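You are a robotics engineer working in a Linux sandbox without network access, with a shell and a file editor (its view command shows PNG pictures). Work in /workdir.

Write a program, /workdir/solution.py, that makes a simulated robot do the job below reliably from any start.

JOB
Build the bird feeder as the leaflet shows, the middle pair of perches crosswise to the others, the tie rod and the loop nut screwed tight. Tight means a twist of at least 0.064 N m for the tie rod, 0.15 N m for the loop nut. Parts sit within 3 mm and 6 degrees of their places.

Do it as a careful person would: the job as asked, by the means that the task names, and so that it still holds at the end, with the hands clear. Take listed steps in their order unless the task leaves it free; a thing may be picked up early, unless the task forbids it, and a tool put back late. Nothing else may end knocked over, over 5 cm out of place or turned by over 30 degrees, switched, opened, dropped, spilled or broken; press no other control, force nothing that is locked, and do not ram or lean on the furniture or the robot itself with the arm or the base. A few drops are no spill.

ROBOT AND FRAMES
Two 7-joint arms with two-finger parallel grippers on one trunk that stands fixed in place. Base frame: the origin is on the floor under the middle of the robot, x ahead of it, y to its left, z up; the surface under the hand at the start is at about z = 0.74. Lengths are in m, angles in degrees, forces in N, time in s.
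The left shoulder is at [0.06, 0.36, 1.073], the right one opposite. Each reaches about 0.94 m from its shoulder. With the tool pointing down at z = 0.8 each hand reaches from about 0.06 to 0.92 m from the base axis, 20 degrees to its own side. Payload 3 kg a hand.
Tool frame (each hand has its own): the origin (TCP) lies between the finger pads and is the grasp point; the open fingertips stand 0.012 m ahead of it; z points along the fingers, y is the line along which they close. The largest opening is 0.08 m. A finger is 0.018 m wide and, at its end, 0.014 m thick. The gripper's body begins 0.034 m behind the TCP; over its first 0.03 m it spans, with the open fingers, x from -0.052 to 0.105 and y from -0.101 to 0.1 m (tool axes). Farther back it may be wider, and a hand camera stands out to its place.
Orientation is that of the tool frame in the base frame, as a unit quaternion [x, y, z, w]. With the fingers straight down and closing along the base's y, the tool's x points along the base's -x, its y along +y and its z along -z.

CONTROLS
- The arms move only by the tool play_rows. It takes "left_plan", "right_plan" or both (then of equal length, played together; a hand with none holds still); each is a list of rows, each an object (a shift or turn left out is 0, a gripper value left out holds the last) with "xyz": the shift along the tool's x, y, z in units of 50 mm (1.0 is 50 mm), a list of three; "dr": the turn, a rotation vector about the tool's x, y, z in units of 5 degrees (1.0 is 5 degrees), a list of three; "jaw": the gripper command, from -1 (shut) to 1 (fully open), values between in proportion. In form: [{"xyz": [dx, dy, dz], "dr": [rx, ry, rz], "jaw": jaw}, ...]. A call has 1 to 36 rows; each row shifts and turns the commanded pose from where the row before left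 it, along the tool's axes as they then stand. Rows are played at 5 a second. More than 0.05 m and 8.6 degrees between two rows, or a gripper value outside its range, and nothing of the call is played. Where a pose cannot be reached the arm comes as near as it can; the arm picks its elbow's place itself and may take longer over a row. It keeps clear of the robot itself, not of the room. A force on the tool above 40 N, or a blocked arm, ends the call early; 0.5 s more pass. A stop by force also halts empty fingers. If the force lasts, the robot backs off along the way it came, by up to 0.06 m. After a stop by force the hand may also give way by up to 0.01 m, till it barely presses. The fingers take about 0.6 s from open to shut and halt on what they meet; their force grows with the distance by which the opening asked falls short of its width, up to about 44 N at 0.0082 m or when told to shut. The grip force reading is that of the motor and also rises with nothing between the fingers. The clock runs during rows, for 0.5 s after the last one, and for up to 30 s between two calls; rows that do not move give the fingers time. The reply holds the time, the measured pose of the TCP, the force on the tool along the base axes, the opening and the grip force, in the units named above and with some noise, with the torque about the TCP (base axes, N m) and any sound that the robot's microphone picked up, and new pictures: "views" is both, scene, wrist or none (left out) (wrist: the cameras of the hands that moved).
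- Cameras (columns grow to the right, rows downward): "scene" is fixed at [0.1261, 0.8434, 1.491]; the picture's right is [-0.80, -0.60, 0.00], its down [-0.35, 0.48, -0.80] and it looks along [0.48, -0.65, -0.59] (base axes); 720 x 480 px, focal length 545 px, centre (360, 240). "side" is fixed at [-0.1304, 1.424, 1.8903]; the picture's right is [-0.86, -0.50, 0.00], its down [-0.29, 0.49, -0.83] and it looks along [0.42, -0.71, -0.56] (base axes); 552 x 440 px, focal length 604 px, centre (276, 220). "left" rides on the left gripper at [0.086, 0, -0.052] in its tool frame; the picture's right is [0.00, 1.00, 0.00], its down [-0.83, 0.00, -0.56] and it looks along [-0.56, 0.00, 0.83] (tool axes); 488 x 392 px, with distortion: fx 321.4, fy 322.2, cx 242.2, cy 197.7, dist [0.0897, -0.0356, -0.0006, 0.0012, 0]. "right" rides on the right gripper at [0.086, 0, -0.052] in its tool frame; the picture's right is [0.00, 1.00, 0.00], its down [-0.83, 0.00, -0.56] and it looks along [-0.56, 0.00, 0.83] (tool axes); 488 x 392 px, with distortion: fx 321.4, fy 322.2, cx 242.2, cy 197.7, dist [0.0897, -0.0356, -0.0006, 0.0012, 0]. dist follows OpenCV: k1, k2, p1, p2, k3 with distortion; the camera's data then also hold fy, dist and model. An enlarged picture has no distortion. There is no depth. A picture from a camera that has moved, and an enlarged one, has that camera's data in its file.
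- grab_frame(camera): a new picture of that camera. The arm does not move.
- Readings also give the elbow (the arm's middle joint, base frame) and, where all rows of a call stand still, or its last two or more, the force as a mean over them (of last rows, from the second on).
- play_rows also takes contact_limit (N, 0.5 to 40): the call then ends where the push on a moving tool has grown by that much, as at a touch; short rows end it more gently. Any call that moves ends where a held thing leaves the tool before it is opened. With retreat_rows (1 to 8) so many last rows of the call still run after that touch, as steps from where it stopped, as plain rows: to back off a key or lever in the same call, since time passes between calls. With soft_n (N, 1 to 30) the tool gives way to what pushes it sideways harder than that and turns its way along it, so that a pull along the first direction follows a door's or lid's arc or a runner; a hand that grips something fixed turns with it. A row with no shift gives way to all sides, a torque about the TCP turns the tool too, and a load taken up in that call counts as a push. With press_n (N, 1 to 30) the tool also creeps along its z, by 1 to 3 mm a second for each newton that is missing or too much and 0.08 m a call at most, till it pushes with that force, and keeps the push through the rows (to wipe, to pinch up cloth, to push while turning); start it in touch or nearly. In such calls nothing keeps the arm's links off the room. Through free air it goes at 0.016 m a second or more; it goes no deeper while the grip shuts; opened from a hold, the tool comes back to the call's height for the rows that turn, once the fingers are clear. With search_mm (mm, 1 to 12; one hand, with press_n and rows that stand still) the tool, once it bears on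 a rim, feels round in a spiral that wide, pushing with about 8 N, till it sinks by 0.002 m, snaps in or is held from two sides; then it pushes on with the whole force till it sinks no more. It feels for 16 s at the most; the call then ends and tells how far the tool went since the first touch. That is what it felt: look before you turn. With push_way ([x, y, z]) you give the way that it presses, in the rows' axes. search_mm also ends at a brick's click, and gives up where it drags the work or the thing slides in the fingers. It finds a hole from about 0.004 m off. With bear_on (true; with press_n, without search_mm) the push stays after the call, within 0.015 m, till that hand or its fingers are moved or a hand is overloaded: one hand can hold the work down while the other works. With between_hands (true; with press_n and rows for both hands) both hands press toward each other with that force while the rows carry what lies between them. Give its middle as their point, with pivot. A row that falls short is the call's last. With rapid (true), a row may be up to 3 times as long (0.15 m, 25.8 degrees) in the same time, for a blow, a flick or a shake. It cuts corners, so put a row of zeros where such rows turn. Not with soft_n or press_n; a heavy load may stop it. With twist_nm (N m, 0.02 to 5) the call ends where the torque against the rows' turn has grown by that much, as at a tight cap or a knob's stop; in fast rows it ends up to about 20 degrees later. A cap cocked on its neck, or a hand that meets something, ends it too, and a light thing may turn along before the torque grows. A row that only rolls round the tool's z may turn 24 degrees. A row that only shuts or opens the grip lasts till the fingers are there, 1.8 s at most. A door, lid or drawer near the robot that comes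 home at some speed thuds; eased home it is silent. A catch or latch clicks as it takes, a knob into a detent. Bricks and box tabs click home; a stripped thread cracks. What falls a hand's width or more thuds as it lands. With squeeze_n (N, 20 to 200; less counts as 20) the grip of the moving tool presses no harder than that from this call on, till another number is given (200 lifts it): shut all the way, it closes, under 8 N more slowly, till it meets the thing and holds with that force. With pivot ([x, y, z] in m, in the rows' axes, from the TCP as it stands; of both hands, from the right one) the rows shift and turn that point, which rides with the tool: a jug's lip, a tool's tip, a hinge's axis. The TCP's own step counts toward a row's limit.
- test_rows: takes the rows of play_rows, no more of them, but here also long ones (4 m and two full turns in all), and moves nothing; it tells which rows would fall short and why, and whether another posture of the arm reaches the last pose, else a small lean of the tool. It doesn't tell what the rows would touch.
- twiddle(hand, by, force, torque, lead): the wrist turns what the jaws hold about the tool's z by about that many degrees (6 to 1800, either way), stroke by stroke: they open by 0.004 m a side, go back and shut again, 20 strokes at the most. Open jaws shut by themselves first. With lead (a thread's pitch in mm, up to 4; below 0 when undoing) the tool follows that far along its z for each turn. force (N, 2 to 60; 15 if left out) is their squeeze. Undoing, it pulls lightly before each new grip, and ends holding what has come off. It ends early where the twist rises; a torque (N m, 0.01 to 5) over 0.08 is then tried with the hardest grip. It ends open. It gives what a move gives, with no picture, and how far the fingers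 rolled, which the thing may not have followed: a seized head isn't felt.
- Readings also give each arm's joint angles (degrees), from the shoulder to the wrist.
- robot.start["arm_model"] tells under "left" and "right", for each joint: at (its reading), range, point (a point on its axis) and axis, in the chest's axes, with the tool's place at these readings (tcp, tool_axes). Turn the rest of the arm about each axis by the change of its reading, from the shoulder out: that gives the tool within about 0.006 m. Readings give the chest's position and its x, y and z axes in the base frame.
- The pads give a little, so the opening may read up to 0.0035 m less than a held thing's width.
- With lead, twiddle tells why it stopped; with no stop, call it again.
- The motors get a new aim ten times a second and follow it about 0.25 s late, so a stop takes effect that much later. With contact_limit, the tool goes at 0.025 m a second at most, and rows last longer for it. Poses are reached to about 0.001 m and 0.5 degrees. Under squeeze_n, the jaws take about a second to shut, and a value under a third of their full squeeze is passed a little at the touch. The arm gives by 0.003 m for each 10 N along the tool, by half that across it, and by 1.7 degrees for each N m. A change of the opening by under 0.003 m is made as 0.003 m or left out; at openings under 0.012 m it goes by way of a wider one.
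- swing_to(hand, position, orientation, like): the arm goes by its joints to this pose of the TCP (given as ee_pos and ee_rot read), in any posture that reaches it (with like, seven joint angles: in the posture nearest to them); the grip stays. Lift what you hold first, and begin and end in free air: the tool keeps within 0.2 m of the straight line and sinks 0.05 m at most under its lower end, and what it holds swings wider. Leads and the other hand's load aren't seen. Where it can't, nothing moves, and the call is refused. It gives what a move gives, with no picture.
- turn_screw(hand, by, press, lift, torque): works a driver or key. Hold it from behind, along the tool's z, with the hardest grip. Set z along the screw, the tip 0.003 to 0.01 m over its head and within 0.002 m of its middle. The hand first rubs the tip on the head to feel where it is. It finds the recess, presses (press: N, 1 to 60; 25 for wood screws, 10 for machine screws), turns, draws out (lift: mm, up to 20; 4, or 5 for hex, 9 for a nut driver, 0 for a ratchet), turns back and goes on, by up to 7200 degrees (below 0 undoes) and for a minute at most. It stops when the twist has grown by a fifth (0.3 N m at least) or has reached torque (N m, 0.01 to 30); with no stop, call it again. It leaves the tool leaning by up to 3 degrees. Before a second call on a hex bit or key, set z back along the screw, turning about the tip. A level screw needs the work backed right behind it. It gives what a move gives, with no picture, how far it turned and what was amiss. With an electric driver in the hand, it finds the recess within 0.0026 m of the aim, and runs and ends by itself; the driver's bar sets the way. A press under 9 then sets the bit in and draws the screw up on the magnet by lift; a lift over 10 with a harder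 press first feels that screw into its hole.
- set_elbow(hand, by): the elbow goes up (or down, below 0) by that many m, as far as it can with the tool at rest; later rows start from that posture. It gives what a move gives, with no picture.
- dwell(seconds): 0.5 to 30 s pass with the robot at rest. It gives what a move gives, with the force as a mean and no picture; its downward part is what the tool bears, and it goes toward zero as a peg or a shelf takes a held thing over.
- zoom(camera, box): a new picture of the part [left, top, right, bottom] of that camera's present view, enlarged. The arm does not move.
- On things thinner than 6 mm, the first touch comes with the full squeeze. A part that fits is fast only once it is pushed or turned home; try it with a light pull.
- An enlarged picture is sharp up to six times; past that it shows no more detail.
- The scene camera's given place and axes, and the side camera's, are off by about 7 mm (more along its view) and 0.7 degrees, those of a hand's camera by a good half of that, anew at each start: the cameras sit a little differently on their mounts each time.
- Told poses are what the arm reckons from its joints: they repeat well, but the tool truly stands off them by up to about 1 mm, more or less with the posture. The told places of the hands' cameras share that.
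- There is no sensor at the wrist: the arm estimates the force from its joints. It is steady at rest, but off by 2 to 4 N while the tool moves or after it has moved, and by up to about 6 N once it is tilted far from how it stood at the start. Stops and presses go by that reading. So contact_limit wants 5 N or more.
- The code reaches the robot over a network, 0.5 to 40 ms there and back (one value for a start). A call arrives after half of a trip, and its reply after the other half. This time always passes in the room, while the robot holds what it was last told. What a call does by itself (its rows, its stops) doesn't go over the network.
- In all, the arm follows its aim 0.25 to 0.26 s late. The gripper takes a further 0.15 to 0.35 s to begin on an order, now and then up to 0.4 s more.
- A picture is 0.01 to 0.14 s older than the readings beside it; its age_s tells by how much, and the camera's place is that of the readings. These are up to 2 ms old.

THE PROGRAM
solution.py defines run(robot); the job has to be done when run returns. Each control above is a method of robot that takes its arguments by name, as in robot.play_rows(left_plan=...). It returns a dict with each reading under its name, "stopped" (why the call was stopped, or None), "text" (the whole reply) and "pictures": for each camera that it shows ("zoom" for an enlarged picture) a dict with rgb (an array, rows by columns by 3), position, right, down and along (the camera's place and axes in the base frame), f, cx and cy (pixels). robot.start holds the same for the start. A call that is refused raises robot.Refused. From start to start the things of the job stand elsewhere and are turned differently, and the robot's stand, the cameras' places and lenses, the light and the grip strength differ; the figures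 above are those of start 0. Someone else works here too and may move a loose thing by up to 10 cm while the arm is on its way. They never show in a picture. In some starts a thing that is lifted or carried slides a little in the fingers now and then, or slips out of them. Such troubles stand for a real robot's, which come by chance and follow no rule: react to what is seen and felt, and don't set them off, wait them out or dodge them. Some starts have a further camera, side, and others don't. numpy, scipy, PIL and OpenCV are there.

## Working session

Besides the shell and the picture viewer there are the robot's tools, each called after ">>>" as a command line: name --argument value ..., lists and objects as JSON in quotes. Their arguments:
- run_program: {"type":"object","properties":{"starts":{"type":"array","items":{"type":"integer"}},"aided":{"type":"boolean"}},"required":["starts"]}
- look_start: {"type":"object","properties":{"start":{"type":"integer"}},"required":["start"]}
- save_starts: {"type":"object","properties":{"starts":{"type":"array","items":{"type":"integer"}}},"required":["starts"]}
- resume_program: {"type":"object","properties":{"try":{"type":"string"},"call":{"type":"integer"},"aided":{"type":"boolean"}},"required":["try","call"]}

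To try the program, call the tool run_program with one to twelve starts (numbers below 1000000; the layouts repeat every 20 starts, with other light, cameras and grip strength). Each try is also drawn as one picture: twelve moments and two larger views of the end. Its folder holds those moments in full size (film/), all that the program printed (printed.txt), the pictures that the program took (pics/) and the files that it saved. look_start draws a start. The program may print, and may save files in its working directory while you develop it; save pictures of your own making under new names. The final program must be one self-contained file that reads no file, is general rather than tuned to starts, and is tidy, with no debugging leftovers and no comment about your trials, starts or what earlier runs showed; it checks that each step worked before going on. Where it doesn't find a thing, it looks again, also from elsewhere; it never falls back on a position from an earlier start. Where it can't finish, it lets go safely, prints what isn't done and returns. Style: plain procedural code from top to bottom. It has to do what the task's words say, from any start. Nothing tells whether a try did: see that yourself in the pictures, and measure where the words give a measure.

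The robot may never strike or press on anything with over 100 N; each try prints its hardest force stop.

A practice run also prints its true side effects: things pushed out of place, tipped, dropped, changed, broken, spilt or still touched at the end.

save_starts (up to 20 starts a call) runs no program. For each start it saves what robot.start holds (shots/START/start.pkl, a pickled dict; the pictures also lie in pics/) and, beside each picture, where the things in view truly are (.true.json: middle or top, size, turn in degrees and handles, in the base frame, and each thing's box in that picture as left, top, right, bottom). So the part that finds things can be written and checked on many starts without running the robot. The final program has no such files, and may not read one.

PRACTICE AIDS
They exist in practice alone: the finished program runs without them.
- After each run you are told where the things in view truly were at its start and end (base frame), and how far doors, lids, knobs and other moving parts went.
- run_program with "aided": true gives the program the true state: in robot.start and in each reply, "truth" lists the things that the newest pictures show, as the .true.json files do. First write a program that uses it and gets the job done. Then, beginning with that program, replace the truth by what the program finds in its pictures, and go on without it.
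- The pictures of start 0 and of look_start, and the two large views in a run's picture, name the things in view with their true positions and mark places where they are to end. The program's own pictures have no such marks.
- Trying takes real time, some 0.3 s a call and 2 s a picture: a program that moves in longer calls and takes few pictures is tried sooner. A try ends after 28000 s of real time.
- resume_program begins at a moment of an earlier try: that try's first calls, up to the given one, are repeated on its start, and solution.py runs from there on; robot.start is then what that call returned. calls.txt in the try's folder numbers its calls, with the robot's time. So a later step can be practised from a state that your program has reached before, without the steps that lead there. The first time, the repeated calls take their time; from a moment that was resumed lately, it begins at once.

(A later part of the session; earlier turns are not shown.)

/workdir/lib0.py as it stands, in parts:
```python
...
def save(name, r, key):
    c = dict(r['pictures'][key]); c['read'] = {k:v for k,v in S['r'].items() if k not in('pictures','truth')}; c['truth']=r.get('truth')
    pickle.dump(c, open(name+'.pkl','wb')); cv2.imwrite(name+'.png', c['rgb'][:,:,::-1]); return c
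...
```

View /workdir/v/ends.png

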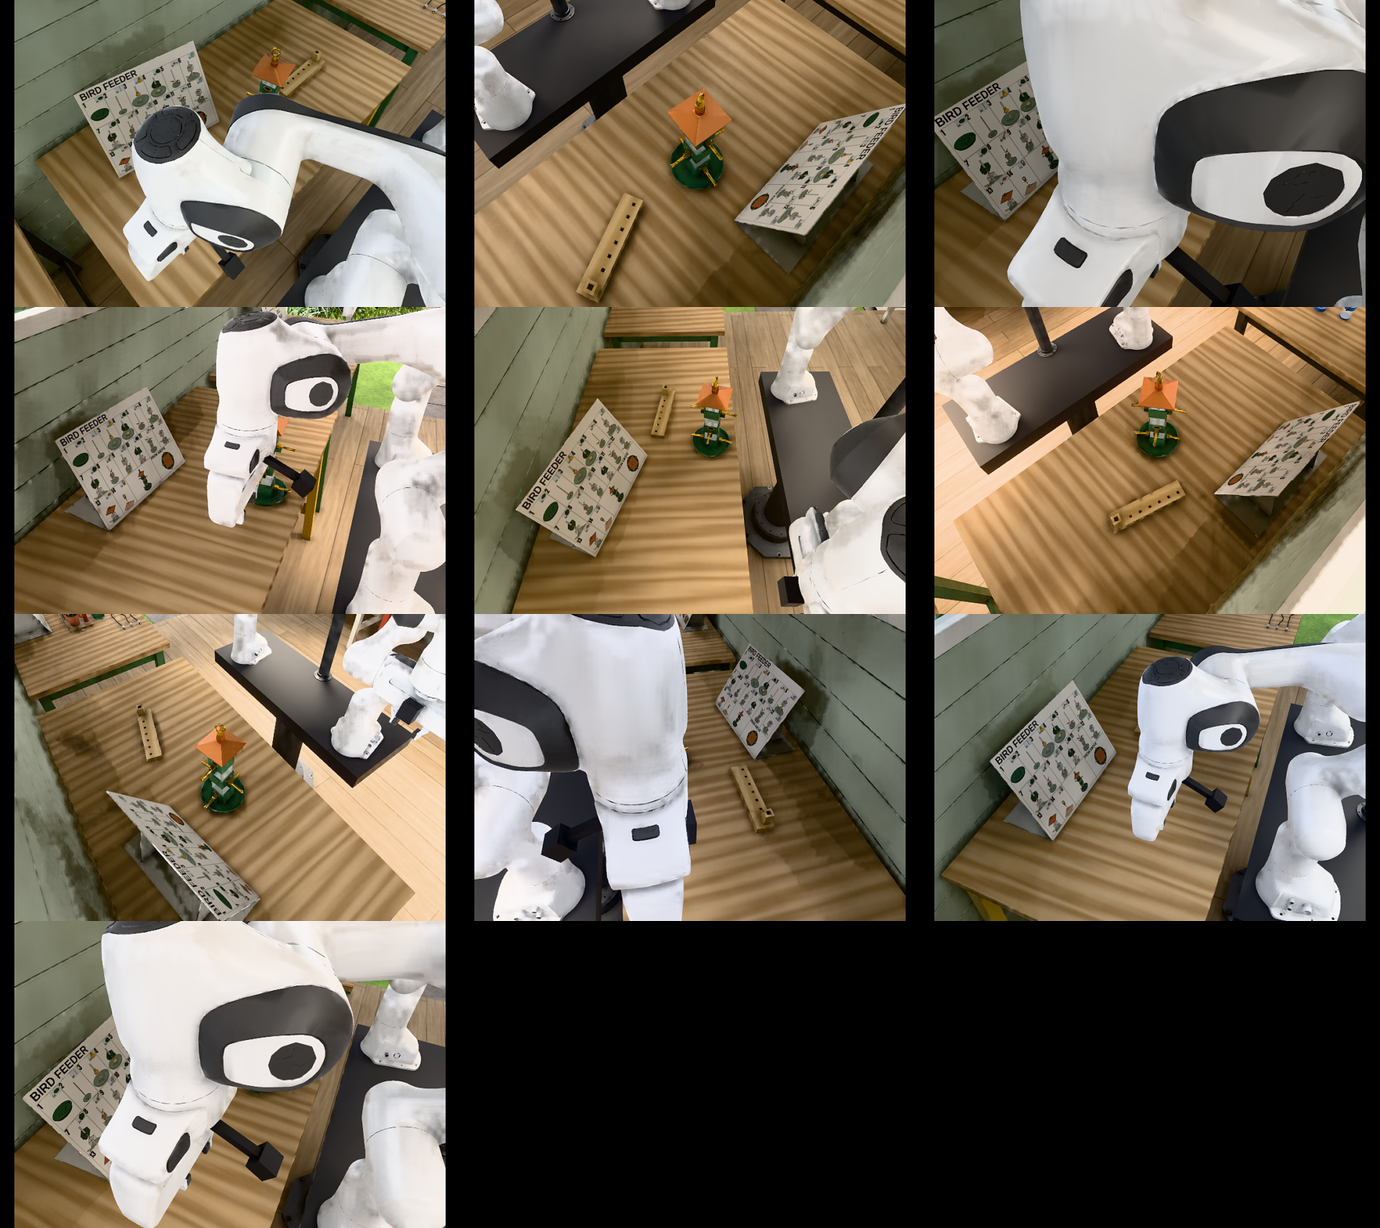

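```bash
cd /workdir && cat src/80_build*
```

```text
# ---------------------------------------------------------------- building the feeder

def step(kind, support, *places):
    """A step of the leaflet: a part, the kind of part that it goes on, and its possible places on that."""
    return {"kind": kind, "support": support, "places": places}


PERCH = step("perch", "block", *(half @ shift(38 * MM, 0, 12 * MM) for half in quarters(2)))
TIER = [PERCH, PERCH, step("tube", "block", shift(z=33 * MM))]
CROSSWISE = step("block", "tube", shift(z=45 * MM) @ turn("z", 90))
LEAFLET = [step("rod", "dish", shift(z=ROD_FOOT)), step("cone", "dish", shift(z=20 * MM)),
           step("block", "dish", *(shift(z=15 * MM) @ quarter for quarter in quarters(4)[:2])), *TIER,
           CROSSWISE, *TIER, CROSSWISE, *TIER,
           step("roof", "tube", shift(z=45 * MM)), step("nut", "roof", shift(z=40 * MM))]
# How far over its seat a part first meets what it goes on.
ENTRIES = {"cone": 0.0, "block": 5 * MM, "perch": 11 * MM, "tube": 5 * MM, "roof": 5 * MM, **THREADS}
ATTEMPTS = 12
DROOP = 4           # degrees by which a perch hangs in its loose socket
ROLL = 300          # degrees of the wrist's range that a stroke takes
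GIVE = 0.3 * MM     # of the arm along the tool, for each newton
LEAN = 10 * GIVE    # how far the hand is sent past a part that it leans on


def last_built(kind):
    return max((thing for thing in built_things() if thing["kind"] == kind), key=lambda thing: thing["pose"][2, 3])


def open_places(step):
    """The step's places, on its support, that no part has taken yet."""
    taken = [thing["pose"][:3, 3] for thing in built_things() if thing["kind"] == step["kind"]]
    support = last_built(step["support"])["pose"]
    return [place for place in step["places"]
            if all(np.linalg.norm((support @ place)[:3, 3] - point) > 0.02 for point in taken)]


def upright(place):
    return shift(*place[:3, 3]) @ turn("z", heading(place))


def seat_of(step, place):
    return upright(last_built(step["support"])["pose"]) @ place


def rise_for(kind, place):
    """How far over its seat a part is brought first: clear of its socket, or of the tie rod's top."""
    return 0.05 if kind in ("rod", "perch") else TABLE + ROD_TOP + 0.025 - place[2, 3]


def ways_to_fit(step, hand, grips, margin=0.002):
    def path_to(place, grip):
        path = approach(place, grip)
        return [shift(z=share * rise_for(step["kind"], place)) @ path[-1] for share in (1, 0.6)] + path

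    seats = [seat_of(step, place) for place in open_places(step)]
    ways = find_ways(hand, step["kind"], seats, grips, surroundings(), path_to, margin)
    return [{**way, "seat": inverse(seat_of(step, np.eye(4))) @ way["place"]} for way in ways]


def spin(degrees):
    """A clockwise turn about the feeder's axis."""
    middle = last_built("dish")["pose"][:3, 3]
    return shift(*middle) @ turn("z", -degrees) @ shift(*-middle)


def fitting_options(step, hand):
    """For each grip the easiest way to fit a part, and the angle that the feeder has to be turned by first."""
    ways, grips = [], FITTING[step["kind"]]
    for angle in {"rod": (0,), "perch": range(0, 181, 30)}.get(step["kind"], (0, 45)):
        move_things(built_things(), spin(angle))
        ways += [{**way, "angle": angle, "cost": way["cost"] + 1.2 * (angle > 0)}
                 for way in ways_to_fit(step, hand, grips)]
        move_things(built_things(), spin(-angle))
        grips = [grip for grip in grips if not any(way["grip"] is grip and way["cost"] < 1.8 for way in ways)]
    return best_of_each_grip(sorted(ways, key=cost_of))


def fit_feeder(view, guess, low, high):
    """The dish's pose near a guess, turned by low to high degrees, in which a view shows the feeder, and the share."""
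    feeder, dish, fits = built_things(), last_built("dish")["pose"], []
    telltales = [thing for thing in feeder if thing["kind"] in ("block", "perch")] or feeder
    for yaw in range(-(-low // 8) * 8, high + 1, 8):
        start = guess @ turn("z", yaw)
        move_things(feeder, start @ inverse(dish))
        motion, share = measure([view], feeder, start, (5, 5, 0.5, 0.1, 0.1, 3), 10)
        move_things(feeder, motion)
        fits.append((level(motion @ start), (share + share_shown([view], telltales)) / 2 - 0.0003 * abs(yaw)))
        move_things(feeder, dish @ inverse(motion @ start))
    return max(fits, key=lambda fit: fit[1])


def move_feeder(place, share):
    if share < SEEN:
        raise Hitch("the feeder isn't where it was seen")
    move_things(built_things(), place @ inverse(last_built("dish")["pose"]))


def sight_feeder(robot, hand, low=0, high=0):
    view = photograph(robot, hand, corners_of(built_things()))
    move_feeder(*fit_feeder(view, last_built("dish")["pose"], low, high))


def locate_feeder(robot):
    """Finds where the feeder stands, in case it was moved; gives two views of it."""
    for hand in filter(held_by, HANDS):
        hold_aside(robot, hand)
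    views = []
    top = corners_of([thing for thing in built_things() if thing["kind"] != "rod"])[:, 2].max()
    for degrees in (96, 0):
        dish = last_built("dish")["pose"]
        point = np.append(dish[:2, 3], top - 0.02)
        hand = look_at(robot, free_hands(point), point, (0.3, 0.38), (0, 15), away_from=views)
        view = photograph(robot, hand)
        fits = [fit_feeder(view, dish, -degrees, degrees)]
        if fits[0][1] < 0.55:
            unknown = covered(view, [thing for thing in loose_things() if COLOURS[thing["kind"]] != "green"])
            reach = int(0.13 * view["f"] / project(view, point)[1])
            fits.append(fit_feeder(view, match_outline(view, "dish", dish, unknown, reach)[1], -96, 96))
        move_feeder(*max(fits, key=lambda fit: fit[1]))
        views.append(view)
    return views


def rolling(degrees, pace=24, axis=UP):
    """Rows that turn the tool about its z, or another axis, by pace degrees each; above 0 is the way that tightens."""
    count = int(abs(degrees) / pace) + 1
    return [{"dr": (axis * degrees / count / 5).tolist()}] * count


def advancing(distance):
    return [{"xyz": [0, 0, float(distance) / 0.05]}]


def room_to_roll(hand, joints=None):
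    """How many degrees the wrist can still turn the way that tightens."""
    joints = posture(hand) if joints is None else joints
    tools, axes, _ = chain(hand, joints[None])
    low, high = STATE["arm", hand]["limits"][6]
    return np.degrees(high - joints[6] if axes[0, 6] @ tools[0, :3, 2] > 0 else joints[6] - low)


def with_most_roll(ways):
    """Of the easy ways, the one that leaves the wrist most room to turn."""
    return min(ways, key=lambda way: 0.3 * way["cost"] - room_to_roll(way["hand"], way["posture"]) / 100)


def in_dish():
    """The loose things that have fallen into the dish."""
    return [thing for thing in loose_things() if difference(thing["pose"], last_built("dish")["pose"])[0] < 0.075]


def turn_feeder(robot, degrees, offset=(0.0, 0.0)):
    """Turns the feeder by its tie rod, the way that tightens the rod, and shifts it, with its weight off the table."""
    rod, grip = last_built("rod"), FITTING["rod"][0]
    ways = [way for hand in free_hands(rod["pose"][:3, 3]) for way in ways_to_take(rod, hand, [grip])]
    hand = travel_to_first(robot, sorted(ways, key=cost_of))["hand"]
    set_opening(robot, hand, grip["opening"])
    play(robot, hand, rolling(min(0, room_to_roll(hand) - degrees - 10)))
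    sight_feeder(robot, hand)
    path = approach(shift(*rod["pose"][:3, 3]) @ turn("z", heading(tool_pose(hand)) - heading(grip["pose"])), grip)
    STATE["way out", hand] = [path[1], path[0]]
    if not (glide(robot, hand, path[1], 0.012) and feel_to(robot, hand, path[-1])):
        raise Hitch("the hand can't get to the tie rod")
    settle(robot, hand, path[-1], 0.0004)
    shut(robot, hand, 200)
    play(robot, hand, advancing(-LEAN) + rolling(degrees, 10) + advancing(LEAN))
    if any(offset):
        start = tool_pose(hand)
        for stop in (shift(z=3 * LEAN), shift(*offset, 3 * LEAN), shift(*offset)):
            glide(robot, hand, stop @ start, 0.003)
    set_opening(robot, hand, grip["opening"])
    move_things(built_things() + in_dish(), shift(*offset) @ spin(degrees))
    STATE["way out", hand] = [shift(z=0.075) @ tool_pose(hand)]
    way_out(robot, hand)
    sight_feeder(robot, hand, -8, degrees)


def make_way(robot, thing):
    """Turns or shifts the feeder so that a hand gets at a part in it, by it or behind it; tells if it could."""
    moved, middle = built_things() + in_dish(), last_built("dish")["pose"][:3, 3]
    kinds, tree = {part["kind"] for part in built_things()}, surroundings(*moved)
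    offsets = [way[:3, 0] * size for size in (0.04, 0.08, 0.12, 0.16) for way in quarters(8)]
    offsets = [offset[:2] for offset in offsets if STATE["area"].find_simplex((middle + offset)[:2]) >= 0
               and tree.query(np.linspace(middle + offset / 4, middle + offset))[0].min() > 0.09]
    motions = [(degrees, (0.0, 0.0)) for degrees in (45, 90, 135, 180)] + [(0, offset) for offset in offsets]
    if "rod" in kinds and "roof" not in kinds and np.linalg.norm(thing["pose"][:3, 3] - middle) < 0.3:
        for degrees, offset in motions:
            motion = shift(*offset) @ spin(degrees)
            move_things(moved, motion)
            ways = ways_to_move(thing)
            move_things(moved, inverse(motion))
            if ways:
                turn_feeder(robot, degrees, offset)
                thing["views"] = []
                return True
    return False


def cut_off_parts():
    """The loose parts that a hand can get at now, but none could once the feeder stands."""
    things = STATE["things"]
    STATE["things"] = [thing for thing in things if thing["kind"] != "rod"] + site()
    parts = [thing for thing in loose_things() if thing["kind"] in FITTING and not ways_to_move(thing)]
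    STATE["things"] = things
    return [thing for thing in parts if ways_to_move(thing)]


def clear_site(robot):
    """Lays the parts that the feeder would cut off where the hands can get at them; gives up after a few tries."""
    while STATE["clearings"] < 6 and (parts := cut_off_parts()):
        STATE["clearings"] += 1
        thing = max(parts, key=lambda part: bool(part.get("views")))
        if not thing.get("views"):
            look_closely(robot, thing)
        elif plan := plan_relay(thing, ways_to_move(thing), dict.fromkeys(HANDS, FITTING[thing["kind"]])):
            if take(robot, thing, plan[0]):
                put_down(robot, thing["hand"], plan[1])
        else:
            break


def fetch(robot, step):
    """Gets a part for a step into a hand that can fit it; gives that hand."""
    kind, fits = step["kind"], None
    if kind == "rod":
        clear_site(robot)
    for _ in range(12):
        fits = fits or {hand: fitting_options(step, hand) for hand in HANDS}
        fitters = {hand: [way["grip"] for way in ways] for hand, ways in fits.items() if ways}
        if not fitters:
            STATE["troubles"] = []
            raise Hitch(f"no hand reaches the place of the {kind}")
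        things, plans = find(robot, kind), []
        fallen = [thing for thing in in_dish() if thing["kind"] == kind and thing["score"] > 0.4]
        things = [thing for thing in things if thing.get("misplaced")] or fallen or things
        for thing in things:
            doubt = 0 if thing.get("views") else 1.5 - thing["score"]
            plans += [(way["cost"] + fit["cost"] + doubt, thing, way, fit) for hand in fitters for fit in fits[hand]
                      for way in ways_to_take(thing, hand, [fit["grip"]])[:1]]
        _, thing, way, fit = min(plans, key=lambda plan: plan[0], default=(0, None, None, None))
        thing = thing or max(things, key=lambda thing: bool(thing.get("views")) + thing["score"])
        if not any(map(thing.get, ("views", "standing", "misplaced"))):
            look_closely(robot, thing)
        elif way and fit["angle"]:
            turn_feeder(robot, fit["angle"])
            fits = None
        elif way:
            take(robot, thing, way)
        elif takes := ways_to_move(thing):
            rearrange(robot, thing, takes, fitters)
        elif len(thing.get("views", [])) == 1:
            look_again(robot, thing)
        elif STATE["troubles"] or make_way(robot, thing) or nudge(robot, thing):
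            STATE["troubles"], fits = [], None
        else:
            thing["score"], thing["views"] = 0.0, []
            raise Hitch(f"no hand can get at the {kind}")
        if thing.get("hand"):
            return thing["hand"]
    raise Hitch(f"no {kind} can be had in a grip that fits")


def line_up(robot, thing, place, height, pace=0.008):
    """Brings a held part over a place."""
    glide(robot, thing["hand"], shift(z=height) @ place @ inverse(thing["hold"]), pace)


def descend(robot, thing, place, heights):
    """Lowers a held part through some heights (mm) over a place, steering its foot; tells if it met nothing."""
    hand, free = thing["hand"], push(thing["hand"])
    for height in heights:
        error = place[:3, 3] + height * MM * UP - thing["pose"][:3, 3]
        if not feel_to(robot, hand, shift(*error) @ tool_pose(hand), 0.002, 8.0) or push(hand) > free + 12:
            return False
    return True


def sight_rod_top(robot, thing):
    """Looks past the held part at the tie rod's top, sets the feeder's place right by that, and gives the top."""
    hand, rod = thing["hand"], last_built("rod")
    corners = corners_of([rod])
    top, choices = corners[corners[:, 2] > TABLE + ROD_TOP - 0.02], []
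    for offset in [(0, 0, 0)] + [way[:3, 0] * size for way in quarters(8) for size in (0.02, 0.035, 0.05, 0.065, 0.08)]:
        view = view_from(hand, shift(*offset) @ tool_pose(hand))
        screens = np.concatenate([view["screens"], triangles_of([thing]) + offset])
        if inside(view, project(view, top)[0], 15).all() and not hidden(view, top, screens).any():
            slant = np.linalg.norm(unit(top.mean(0) - view["pose"][:3, 3])[:2])
            choices.append((np.linalg.norm(offset) + 0.2 * slant * (thing["kind"] not in ("block", "tube")), offset))
    _, offset = min(choices, key=lambda choice: choice[0], default=(0, (0, 0, 0)))
    glide(robot, hand, shift(*offset) @ tool_pose(hand), 0.012)
    view = photograph(robot, hand, np.concatenate([top, corners_of([thing])]))
    measure_hold([view], thing)
    tip = shift(*apply(rod["pose"], (0, 0, ROD_TOP - ROD_FOOT)))
    motion, share = measure([view, photograph(robot, hand, top)], [rod], tip, (3, 3, 0.4, 0.3, 0.3, 0.01), 8)
    if share < SEEN:
        raise Hitch("the tie rod isn't where it was seen")
    move_things(built_things(), shift(*(motion @ tip - tip)[:2, 3]))
    return (motion @ tip)[:3, 3]


def sight_seat(robot, thing, step, seat, watcher=None):
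    """Measures a held part and what it is to go on in the same pictures; gives the part's place."""
    support = last_built(step["support"])
    corners = corners_of([thing, support])
< truncated lines 304-359 >
...5, max(entry - 3, 1), 0))
    if thing["pose"][2, 3] - place[2, 3] > 0.003:
        raise Hitch(f"the {kind} doesn't go into its seat")
    release(robot, hand)
    STATE["astray"] = True
    STATE["way out", hand] = approach(tool_pose(hand), {"pose": np.eye(4)})[1::-1]
    way_out(robot, hand)


def misfit(thing, place):
    """How far a part is from a place, and by what angle, whichever way round it is."""
    distance, angle = min((difference(thing["pose"], place @ way) for way in SYMMETRIES[thing["kind"]]),
                          key=lambda error: error[0] + error[1] * MM)
    return distance, lean_of(thing["pose"]) if thing["kind"] in ("rod", "cone", "nut") else angle


def is_seated(views, thing, step):
    """Measures a part at its place, and what it stands on; tells whether it sits as it should."""
    kind, support = thing["kind"], last_built(step["support"])
    motion, share = measure(views, [support], support["pose"], (1, 1, 1, 2, 2, 1), 4)
    if share > 0.45 and difference(motion @ support["pose"], support["pose"])[1] > 3.5:
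        return False
    seat = min((seat_of(step, label) for label in open_places(step)), key=lambda place: sum(misfit(thing, place)))
    seat = seat @ turn("y", DROOP * (kind == "perch"))
    if kind == "nut":
        seat = seat @ turn("z", heading(thing["pose"]) - heading(seat))
    fits = []
    for guess, doubt in ((seat, 0.0), (thing["pose"], 0.03)):
        thing["pose"] = guess
        motion, share = measure(views, [thing], guess, (1, 1, 2, 2, 2, 0.01 if kind in ("rod", "cone") else 2), 6)
        fits.append((share - doubt, motion @ guess))
    share, thing["pose"] = max(fits, key=lambda fit: fit[0])
    distance, angle = misfit(thing, seat)
    return share > SEEN and distance < 0.0025 and angle < 4


def check_seat(robot, thing, step, hands):
    """Looks whether a part sits right, from where some hands are and, if it doesn't seem so, from other sides too."""
    support, views = last_built(step["support"]), []
    for count in range(3):
        if count or not hands:
            point = middle_of(thing["kind"], thing["pose"])
            sides = (135, 165, 195, 225, 255, 105) if thing["kind"] == "perch" else range(0, 360, 30)
            hands = [look_at(robot, free_hands(point), point, (0.22, 0.3), (0, 15, 30),
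                             np.add(sides, heading(thing["pose"])), views)]
        views += [view_on(robot, hand, support, corners_of([thing, support])) for hand in hands]
        if is_seated(views, thing, step):
            return True
    thing["views"] = views
    return False


def stroke(robot, hand, degrees, pace, lean=LEAN, axis=UP, **options):
    """Turns a gripped part the way that tightens, leaning on it; gives the degrees that it has turned by."""
    room = room_to_roll(hand)
    play(robot, hand, advancing(lean + PITCH * degrees / 360))
    if not play(robot, hand, rolling(degrees, pace, axis), **options)["stopped"]:
        play(robot, hand, advancing(-lean))
    check_grip(robot, hand)
    return room - room_to_roll(hand)


def regrasp(robot, hand, thing, seat, degrees):
    """Centres the open fingers on a part that stands in its thread over a seat, rolls them back and grips it."""
    grip, height = thing["grip"], max(thing["to turn"], 0) / 360 * PITCH
    centred = shift(*seat + height * UP) @ turn("z", heading(tool_pose(hand)) - heading(grip["pose"])) @ grip["pose"]
    settle(robot, hand, centred, 0.0008)
    if degrees > 0:
        play(robot, hand, rolling(-degrees))
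    grasp(robot, hand, thing, grip)


def turns_along(robot, hand, lean):
    """Gives a gripped part a short pull; tells whether its twist has turned the whole feeder on the table."""
    sight_feeder(robot, hand, -96, 88)
    before = last_built("dish")["pose"]
    stroke(robot, hand, 24, 3, lean)
    sight_feeder(robot, hand, -24, 0)
    return difference(before, last_built("dish")["pose"])[1] > 6


def has_caught(robot, thing, step):
    """Lifts a part a little, and sees whether what it is screwed to comes along."""
    hand, support = thing["hand"], last_built(step["support"])
    low, lifts = tool_pose(hand)[2, 3], 0
    while tool_pose(hand)[2, 3] - low < 0.005 and lifts < 7:
        play(robot, hand, advancing(-0.003))
        lifts += 1
    view = photograph(robot, hand, corners_of([support]))
    play(robot, hand, advancing(0.003) * lifts)
    motion, share = measure([view], [support], support["pose"], (3, 3, 6, 1.5, 1.5, 5), 10)
    return share < SEEN or (motion @ support["pose"])[2, 3] - support["pose"][2, 3] > 0.0028


def meet_thread(robot, thing, step, way):
    """Sets a held part on the mouth of its thread; the height of that touch tells if the tie rod has slid along."""
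    kind = thing["kind"]
    place, entry = seat_of(step, way["seat"]), THREADS[kind] / MM
    for _ in range(4):
        if kind == "nut":
            place[:2, 3] = thread_on(robot, thing, place)[:2, 3]
        elif feel_to(robot, thing["hand"], shift(z=(entry + 12) * MM) @ place @ inverse(thing["hold"])):
            place = sight_seat(robot, thing, step, way["seat"])
        descend(robot, thing, place, entry + np.array([9, 6, 4, 2, 0.5, -1.5, -3.5, -5.5, -7.5, -10]))
        slide = thing["pose"][2, 3] + GIVE * push(thing["hand"]) - place[2, 3] - THREADS[kind]
        if kind == "nut" or abs(slide) < 0.003:
            return
        thing["hold"] = thing["first hold"] = thing["first hold"] @ shift(z=-slide)
        play(robot, thing["hand"], advancing(-0.015))
    raise Hitch(f"the {kind} doesn't meet the {step['support']} where it should")


def start_thread(robot, thing, step, way):
    """Gives a held part its first turn in its thread and lets go; one that won't catch is laid down for a new look."""
    hand, kind = thing["hand"], thing["kind"]
    for _ in range(4):
        meet_thread(robot, thing, step, way)
        degrees, axis = min(room_to_roll(hand) - 5, 290), -thing["hold"][:3, 2]
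        pivot = (thing["hold"] @ thing["grip"]["pose"])[:3, 3].tolist()
        thing["to turn"] = THREADS[kind] / PITCH * 360 - degrees
        stroke(robot, hand, degrees, 8.3, axis=axis, pivot=pivot)
        if has_caught(robot, thing, step):
            release(robot, hand)
            STATE["way out", hand] = [shift(z=0.075) @ tool_pose(hand)]
            return
        play(robot, hand, rolling(-degrees, 8.3, axis) + advancing(-0.015), pivot=pivot)
        del thing["to turn"]
        sight_feeder(robot, hand, -48, 48)
    way_out(robot, hand)
    put_down(robot, hand)
    raise Hitch(f"the {kind}'s thread doesn't catch")


def screw_rod(robot, hand, rod, seat):
    """Runs the tie rod down in long strokes, and tightens it; tells whether it is tight."""
    while rod["to turn"] > 1.5 * ROLL:
        regrasp(robot, hand, rod, seat, ROLL + 5 - room_to_roll(hand))
        rod["to turn"] -= stroke(robot, hand, ROLL, 20)
        release(robot, hand)
    note(robot.twiddle(hand=hand, by=rod["to turn"] + 400, force=15, torque=0.1, lead=PITCH / MM))
    rod["to turn"] = 0
    regrasp(robot, hand, rod, seat, 60 - room_to_roll(hand))
    stroke(robot, hand, 18, 3, twist_nm=0.18)
    tight = turns_along(robot, hand, 0.0)
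    release(robot, hand)
    return tight


def screw_nut(robot, hand, nut, seat):
    """Runs the loop nut down in half turns, and tightens it; tells whether it is tight."""
    tight = False
    while not tight and nut["to turn"] > -900:
        regrasp(robot, hand, nut, seat, 180 * (room_to_roll(hand) < 135))
        tight = nut["to turn"] < 540 and turns_along(robot, hand, 1.5 * LEAN)
        if not tight:
            degrees = min(room_to_roll(hand) - 5, 200)
            nut["to turn"] -= stroke(robot, hand, degrees, 12, 1.5 * LEAN, twist_nm=0.28) + 20
        release(robot, hand)
    nut["to turn"] = 0
    return tight


def bring(robot, step):
    """Fetches a step's part, unless a hand has it, and brings it over its place; gives the part and its way."""
    kind = step["kind"]
    for hand in filter(held_by, HANDS):
        if held_by(hand)["kind"] != kind:
            put_down(robot, hand)
    hand = next(filter(held_by, HANDS), None) or fetch(robot, step)
    thing = held_by(hand)
    ways = ways_to_fit(step, hand, [present_grip(thing)], 0.0005) if look_at_hold(robot, thing) else []
    if not ways:
        put_down(robot, hand)
        raise Hitch(f"the {kind} can't be fitted as it was held")
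    way = with_most_roll(ways) if kind in THREADS else ways[0]
    STATE["troubles"].append((hand, way["place"] @ way["grip"]["pose"]))
    travel(robot, hand, way["posture"])
    STATE["way out", hand] = [tool_pose(hand)]
    return thing, way


def screw_part(robot, step):
    """Starts a step's part in its thread, unless it stands there already, and screws it tight."""
    kind = step["kind"]
    thing = next((thing for thing in things_of(kind) if "to turn" in thing), None)
    if thing:
        ways = [way for hand in HANDS for way in ways_to_take(thing, hand, FITTING[kind])]
        if not ways or not reach_for(robot, thing, way := with_most_roll(ways)):
            raise Hitch(f"no hand gets at the {kind} to tighten it")
        thing["grip"] = way["grip"]
    else:
        thing, way = bring(robot, step)
        start_thread(robot, thing, step, way)
    foot = np.append((thing["pose"] @ thing["grip"]["pose"])[:2, 3], seat_of(step, step["places"][0])[2, 3])
    tight = (screw_rod if kind == "rod" else screw_nut)(robot, way["hand"], thing, foot)
    way_out(robot, way["hand"])
    if not tight:
        raise Hitch(f"the {kind} doesn't get tight")
    seat = seat_of(step, step["places"][0])
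    thing["pose"] = shift(*seat[:3, 3]) @ turn("z", heading(thing["pose"]))
    if not check_seat(robot, thing, step, [way["hand"]]):
        raise Hitch(f"the {kind} doesn't sit right")
    return thing


def set_part(robot, step):
    """Sets a step's part in its seat."""
    thing, way = bring(robot, step)
    watcher = None
    if step["kind"] == "perch":
        watcher = post_watcher(robot, thing, way["place"])
    else:
        thread_on(robot, thing, way["place"])
    set_down(robot, thing, step, way, watcher)
    if not check_seat(robot, thing, step, [hand for hand in HANDS if hand in (way["hand"], watcher)]):
        forget(thing)
        raise Hitch(f"the {step['kind']} doesn't sit right")
    return thing


# ---------------------------------------------------------------- putting things right after a hitch

def back_out(robot, hand):
    """Takes a hand out from among the things; a part that stands in its thread is left there."""
    if "to turn" in (held_by(hand) or ()):
        release(robot, hand)
        STATE["way out", hand] = [shift(z=0.075) @ tool_pose(hand)]
    way_out(robot, hand)


def part_at_place(views, step):
    """The part that some views show in or near one of a step's open places, if they show one."""
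    kind, best = step["kind"], {"score": 0.5}
    span = {"block": 180, "tube": 90, "roof": 90, "nut": 180}.get(kind, 1)
    for label in open_places(step)[:2 if kind == "perch" else 1]:
        for yaw in range(0, span, 15):
            for height in {0.0, ENTRIES[kind] / 2, ENTRIES[kind]}:
                thing = {"kind": kind, "pose": seat_of(step, label) @ shift(z=height) @ turn("z", yaw)}
                spread = (1, 1, 2, 0.5, 0.5, 5) if kind in THREADS else (4, 4, 2, 5, 5, 6)
                motion, share = measure(views, [thing], thing["pose"], spread, 10)
                if share - height > best["score"]:
                    best = {"kind": kind, "pose": motion @ thing["pose"], "score": share - height, "views": views}
    return best if "pose" in best else None


def recover(robot, step, attempt):
    """Backs the hands out and looks at everything anew; gives the step's part if that turns out to be in place.

    With the part still in a hand, every other attempt follows at once.
    """
    kind = step["kind"]
    for hand in HANDS:
        back_out(robot, hand)
    if any(map(held_by, HANDS)) and attempt % 2:
        return None
    for thing in STATE["things"]:
        thing["views"] = []
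    for thing in things_of(kind):
        if not thing.get("hand") and ("to turn" in thing or thing.get("standing") or thing.get("misplaced")):
            forget(thing)
            STATE["astray"] = True
    if not STATE["astray"]:
        locate_feeder(robot)
        return None
    if not things_of("rod"):
        expect_rod_in_stand()
    STATE["shunned"] = [{"kind": kind, "pose": seat_of(step, place)} for place in open_places(step)]
    views = locate_feeder(robot)
    thing = part_at_place(views, step)
    STATE["shunned"] = []
    if thing is None:
        for view in views:
            update_things(view)
        search(robot)
    elif kind in THREADS:
        left = thing["pose"][2, 3] - seat_of(step, step["places"][0])[2, 3]
        STATE["things"].append({**thing, "to turn": max(left / PITCH * 360, 0), "standing": True})
    else:
        STATE["things"].append(thing)
        if check_seat(robot, thing, step, []):
            return thing
        thing.update({"misplaced": True, "on rod": kind != "perch"})
    STATE["astray"] = False
    return None


def count_as_built(thing):
    """Notes a part as built in; once all of its kind are, what else was taken for one is dropped."""
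    kind = thing["kind"]
    STATE["things"].append({"kind": kind, "pose": upright(thing["pose"]), "built": True})
    complete = sum(part["kind"] == kind for part in built_things()) == NUMBERS[kind]
    for part in things_of(kind):
        if part is thing or complete and not part.get("built"):
            forget(part)
    STATE["astray"] = False


def carry_out(robot, step):
    """Does a step of the leaflet, trying again after each hitch."""
    STATE["troubles"] = []
    for thing in STATE["things"]:
        thing["views"] = []
    for attempt in range(ATTEMPTS):
        try:
            thing = recover(robot, step, attempt) if attempt else None
            thing = thing or (screw_part if step["kind"] in THREADS else set_part)(robot, step)
        except (Hitch, robot.Refused, ValueError, IndexError) as hitch:
            print(f"Fitting the {step['kind']}: {hitch}.")
        else:
            count_as_built(thing)
            return
    raise Hitch(f"the {step['kind']} can't be fitted")


def let_go(robot):
    """Leaves the hands empty and clear."""
    for hand in HANDS:
        try:
            back_out(robot, hand)
            if held_by(hand):
                put_down(robot, hand)
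            park(robot, hand)
        except Hitch as hitch:
            print(f"The {hand} hand stays where it is: {hitch}.")


def run(robot):
    begin(robot)
    steps = list(LEAFLET)
    try:
        survey(robot)
        while steps:
            carry_out(robot, steps[0])
            steps.pop(0)
        print("The feeder is built.")
    except Hitch as hitch:
        print(f"Stopped, as {hitch}. Not fitted: {', '.join(step['kind'] for step in steps)}.")
    let_go(robot)
```

```bash
cd /workdir && cat > ends.py <<'EOF'
import sys,glob
from PIL import Image, ImageDraw
run=sys.argv[1]
dirs=sorted(glob.glob(f'runs/{run}_start*'))
W,H=345,277
sheet=Image.new('RGB',(W*4,H*((len(dirs)+3)//4)))
for i,d in enumerate(dirs):
    f=sorted(glob.glob(d+'/pics/*.png'),key=lambda p:int(p.split('/')[-1].split('_')[0]))[-1]
    im=Image.open(f).convert('RGB'); im.thumbnail((W,H),Image.LANCZOS)
    ImageDraw.Draw(im).text((4,4),d.split('start')[1]+' '+f.split('/')[-1],fill=(255,0,255))
    sheet.paste(im,(i%4*W,i//4*H))
sheet.save('v/ends.png')
EOF
python3 ends.py 038; sed -n 55,150p runs/038_start205/calls.txt | tr '\n' ';'
```

```text
55 128.9 s play_rows;56 130.0 s play_rows;57 131.2 s play_rows;58 132.6 s play_rows;59 133.3 s play_rows;60 134.0 s play_rows;61 134.0 s zoom;62 134.1 s zoom;63 136.8 s play_rows;64 137.7 s play_rows;65 138.6 s play_rows;66 139.3 s play_rows;67 140.3 s play_rows;68 141.3 s play_rows;69 142.7 s play_rows;70 144.1 s play_rows;71 144.8 s play_rows;72 152.3 s play_rows;73 153.1 s play_rows;74 153.8 s play_rows;75 154.5 s play_rows;76 155.2 s play_rows;77 155.3 s zoom;78 156.4 s play_rows;79 157.8 s play_rows;80 159.8 s play_rows;81 162.5 s play_rows;82 163.6 s play_rows;83 164.9 s play_rows;84 168.0 s play_rows;85 170.7 s swing_to;86 173.1 s swing_to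;87 175.4 s swing_to;88 175.5 s zoom;89 180.4 s swing_to;90 180.4 s zoom;91 183.3 s play_rows;92 186.3 s swing_to;93 189.2 s swing_to;94 189.2 s zoom;95 190.9 s play_rows;96 193.4 s play_rows;97 194.2 s play_rows;98 194.9 s play_rows;99 196.2 s play_rows;100 196.9 s play_rows;101 200.7 s play_rows;102 201.4 s play_rows;103 202.5 s play_rows;104 251.8 s twiddle;105 252.9 s play_rows;106 253.7 s play_rows;107 255.6 s play_rows;108 256.3 s play_rows;109 256.3 s zoom;110 260.3 s play_rows;111 262.7 s play_rows;112 263.4 s play_rows;113 263.4 s zoom;114 265.0 s play_rows;115 266.8 s play_rows;116 268.5 s play_rows;117 270.3 s swing_to;118 270.4 s zoom;119 275.7 s swing_to;120 275.7 s zoom;121 283.2 s swing_to;122 283.2 s zoom;123 284.9 s play_rows;124 287.4 s play_rows;125 288.1 s play_rows;126 289.3 s play_rows;127 290.0 s play_rows;128 293.7 s play_rows;129 294.4 s play_rows;130 295.6 s play_rows;131 298.5 s play_rows;132 299.6 s play_rows;133 300.3 s play_rows;134 304.1 s play_rows;135 304.8 s play_rows;136 305.7 s play_rows;137 306.4 s play_rows;138 309.5 s play_rows;139 310.7 s play_rows;140 311.4 s play_rows;141 315.1 s play_rows;142 315.8 s play_rows;143 316.9 s play_rows;144 337.5 s twiddle;145 338.2 s play_rows;146 339.3 s play_rows;147 340.0 s play_rows;148 341.3 s play_rows;149 341.3 s zoom;150 344.9 s play_rows;
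```

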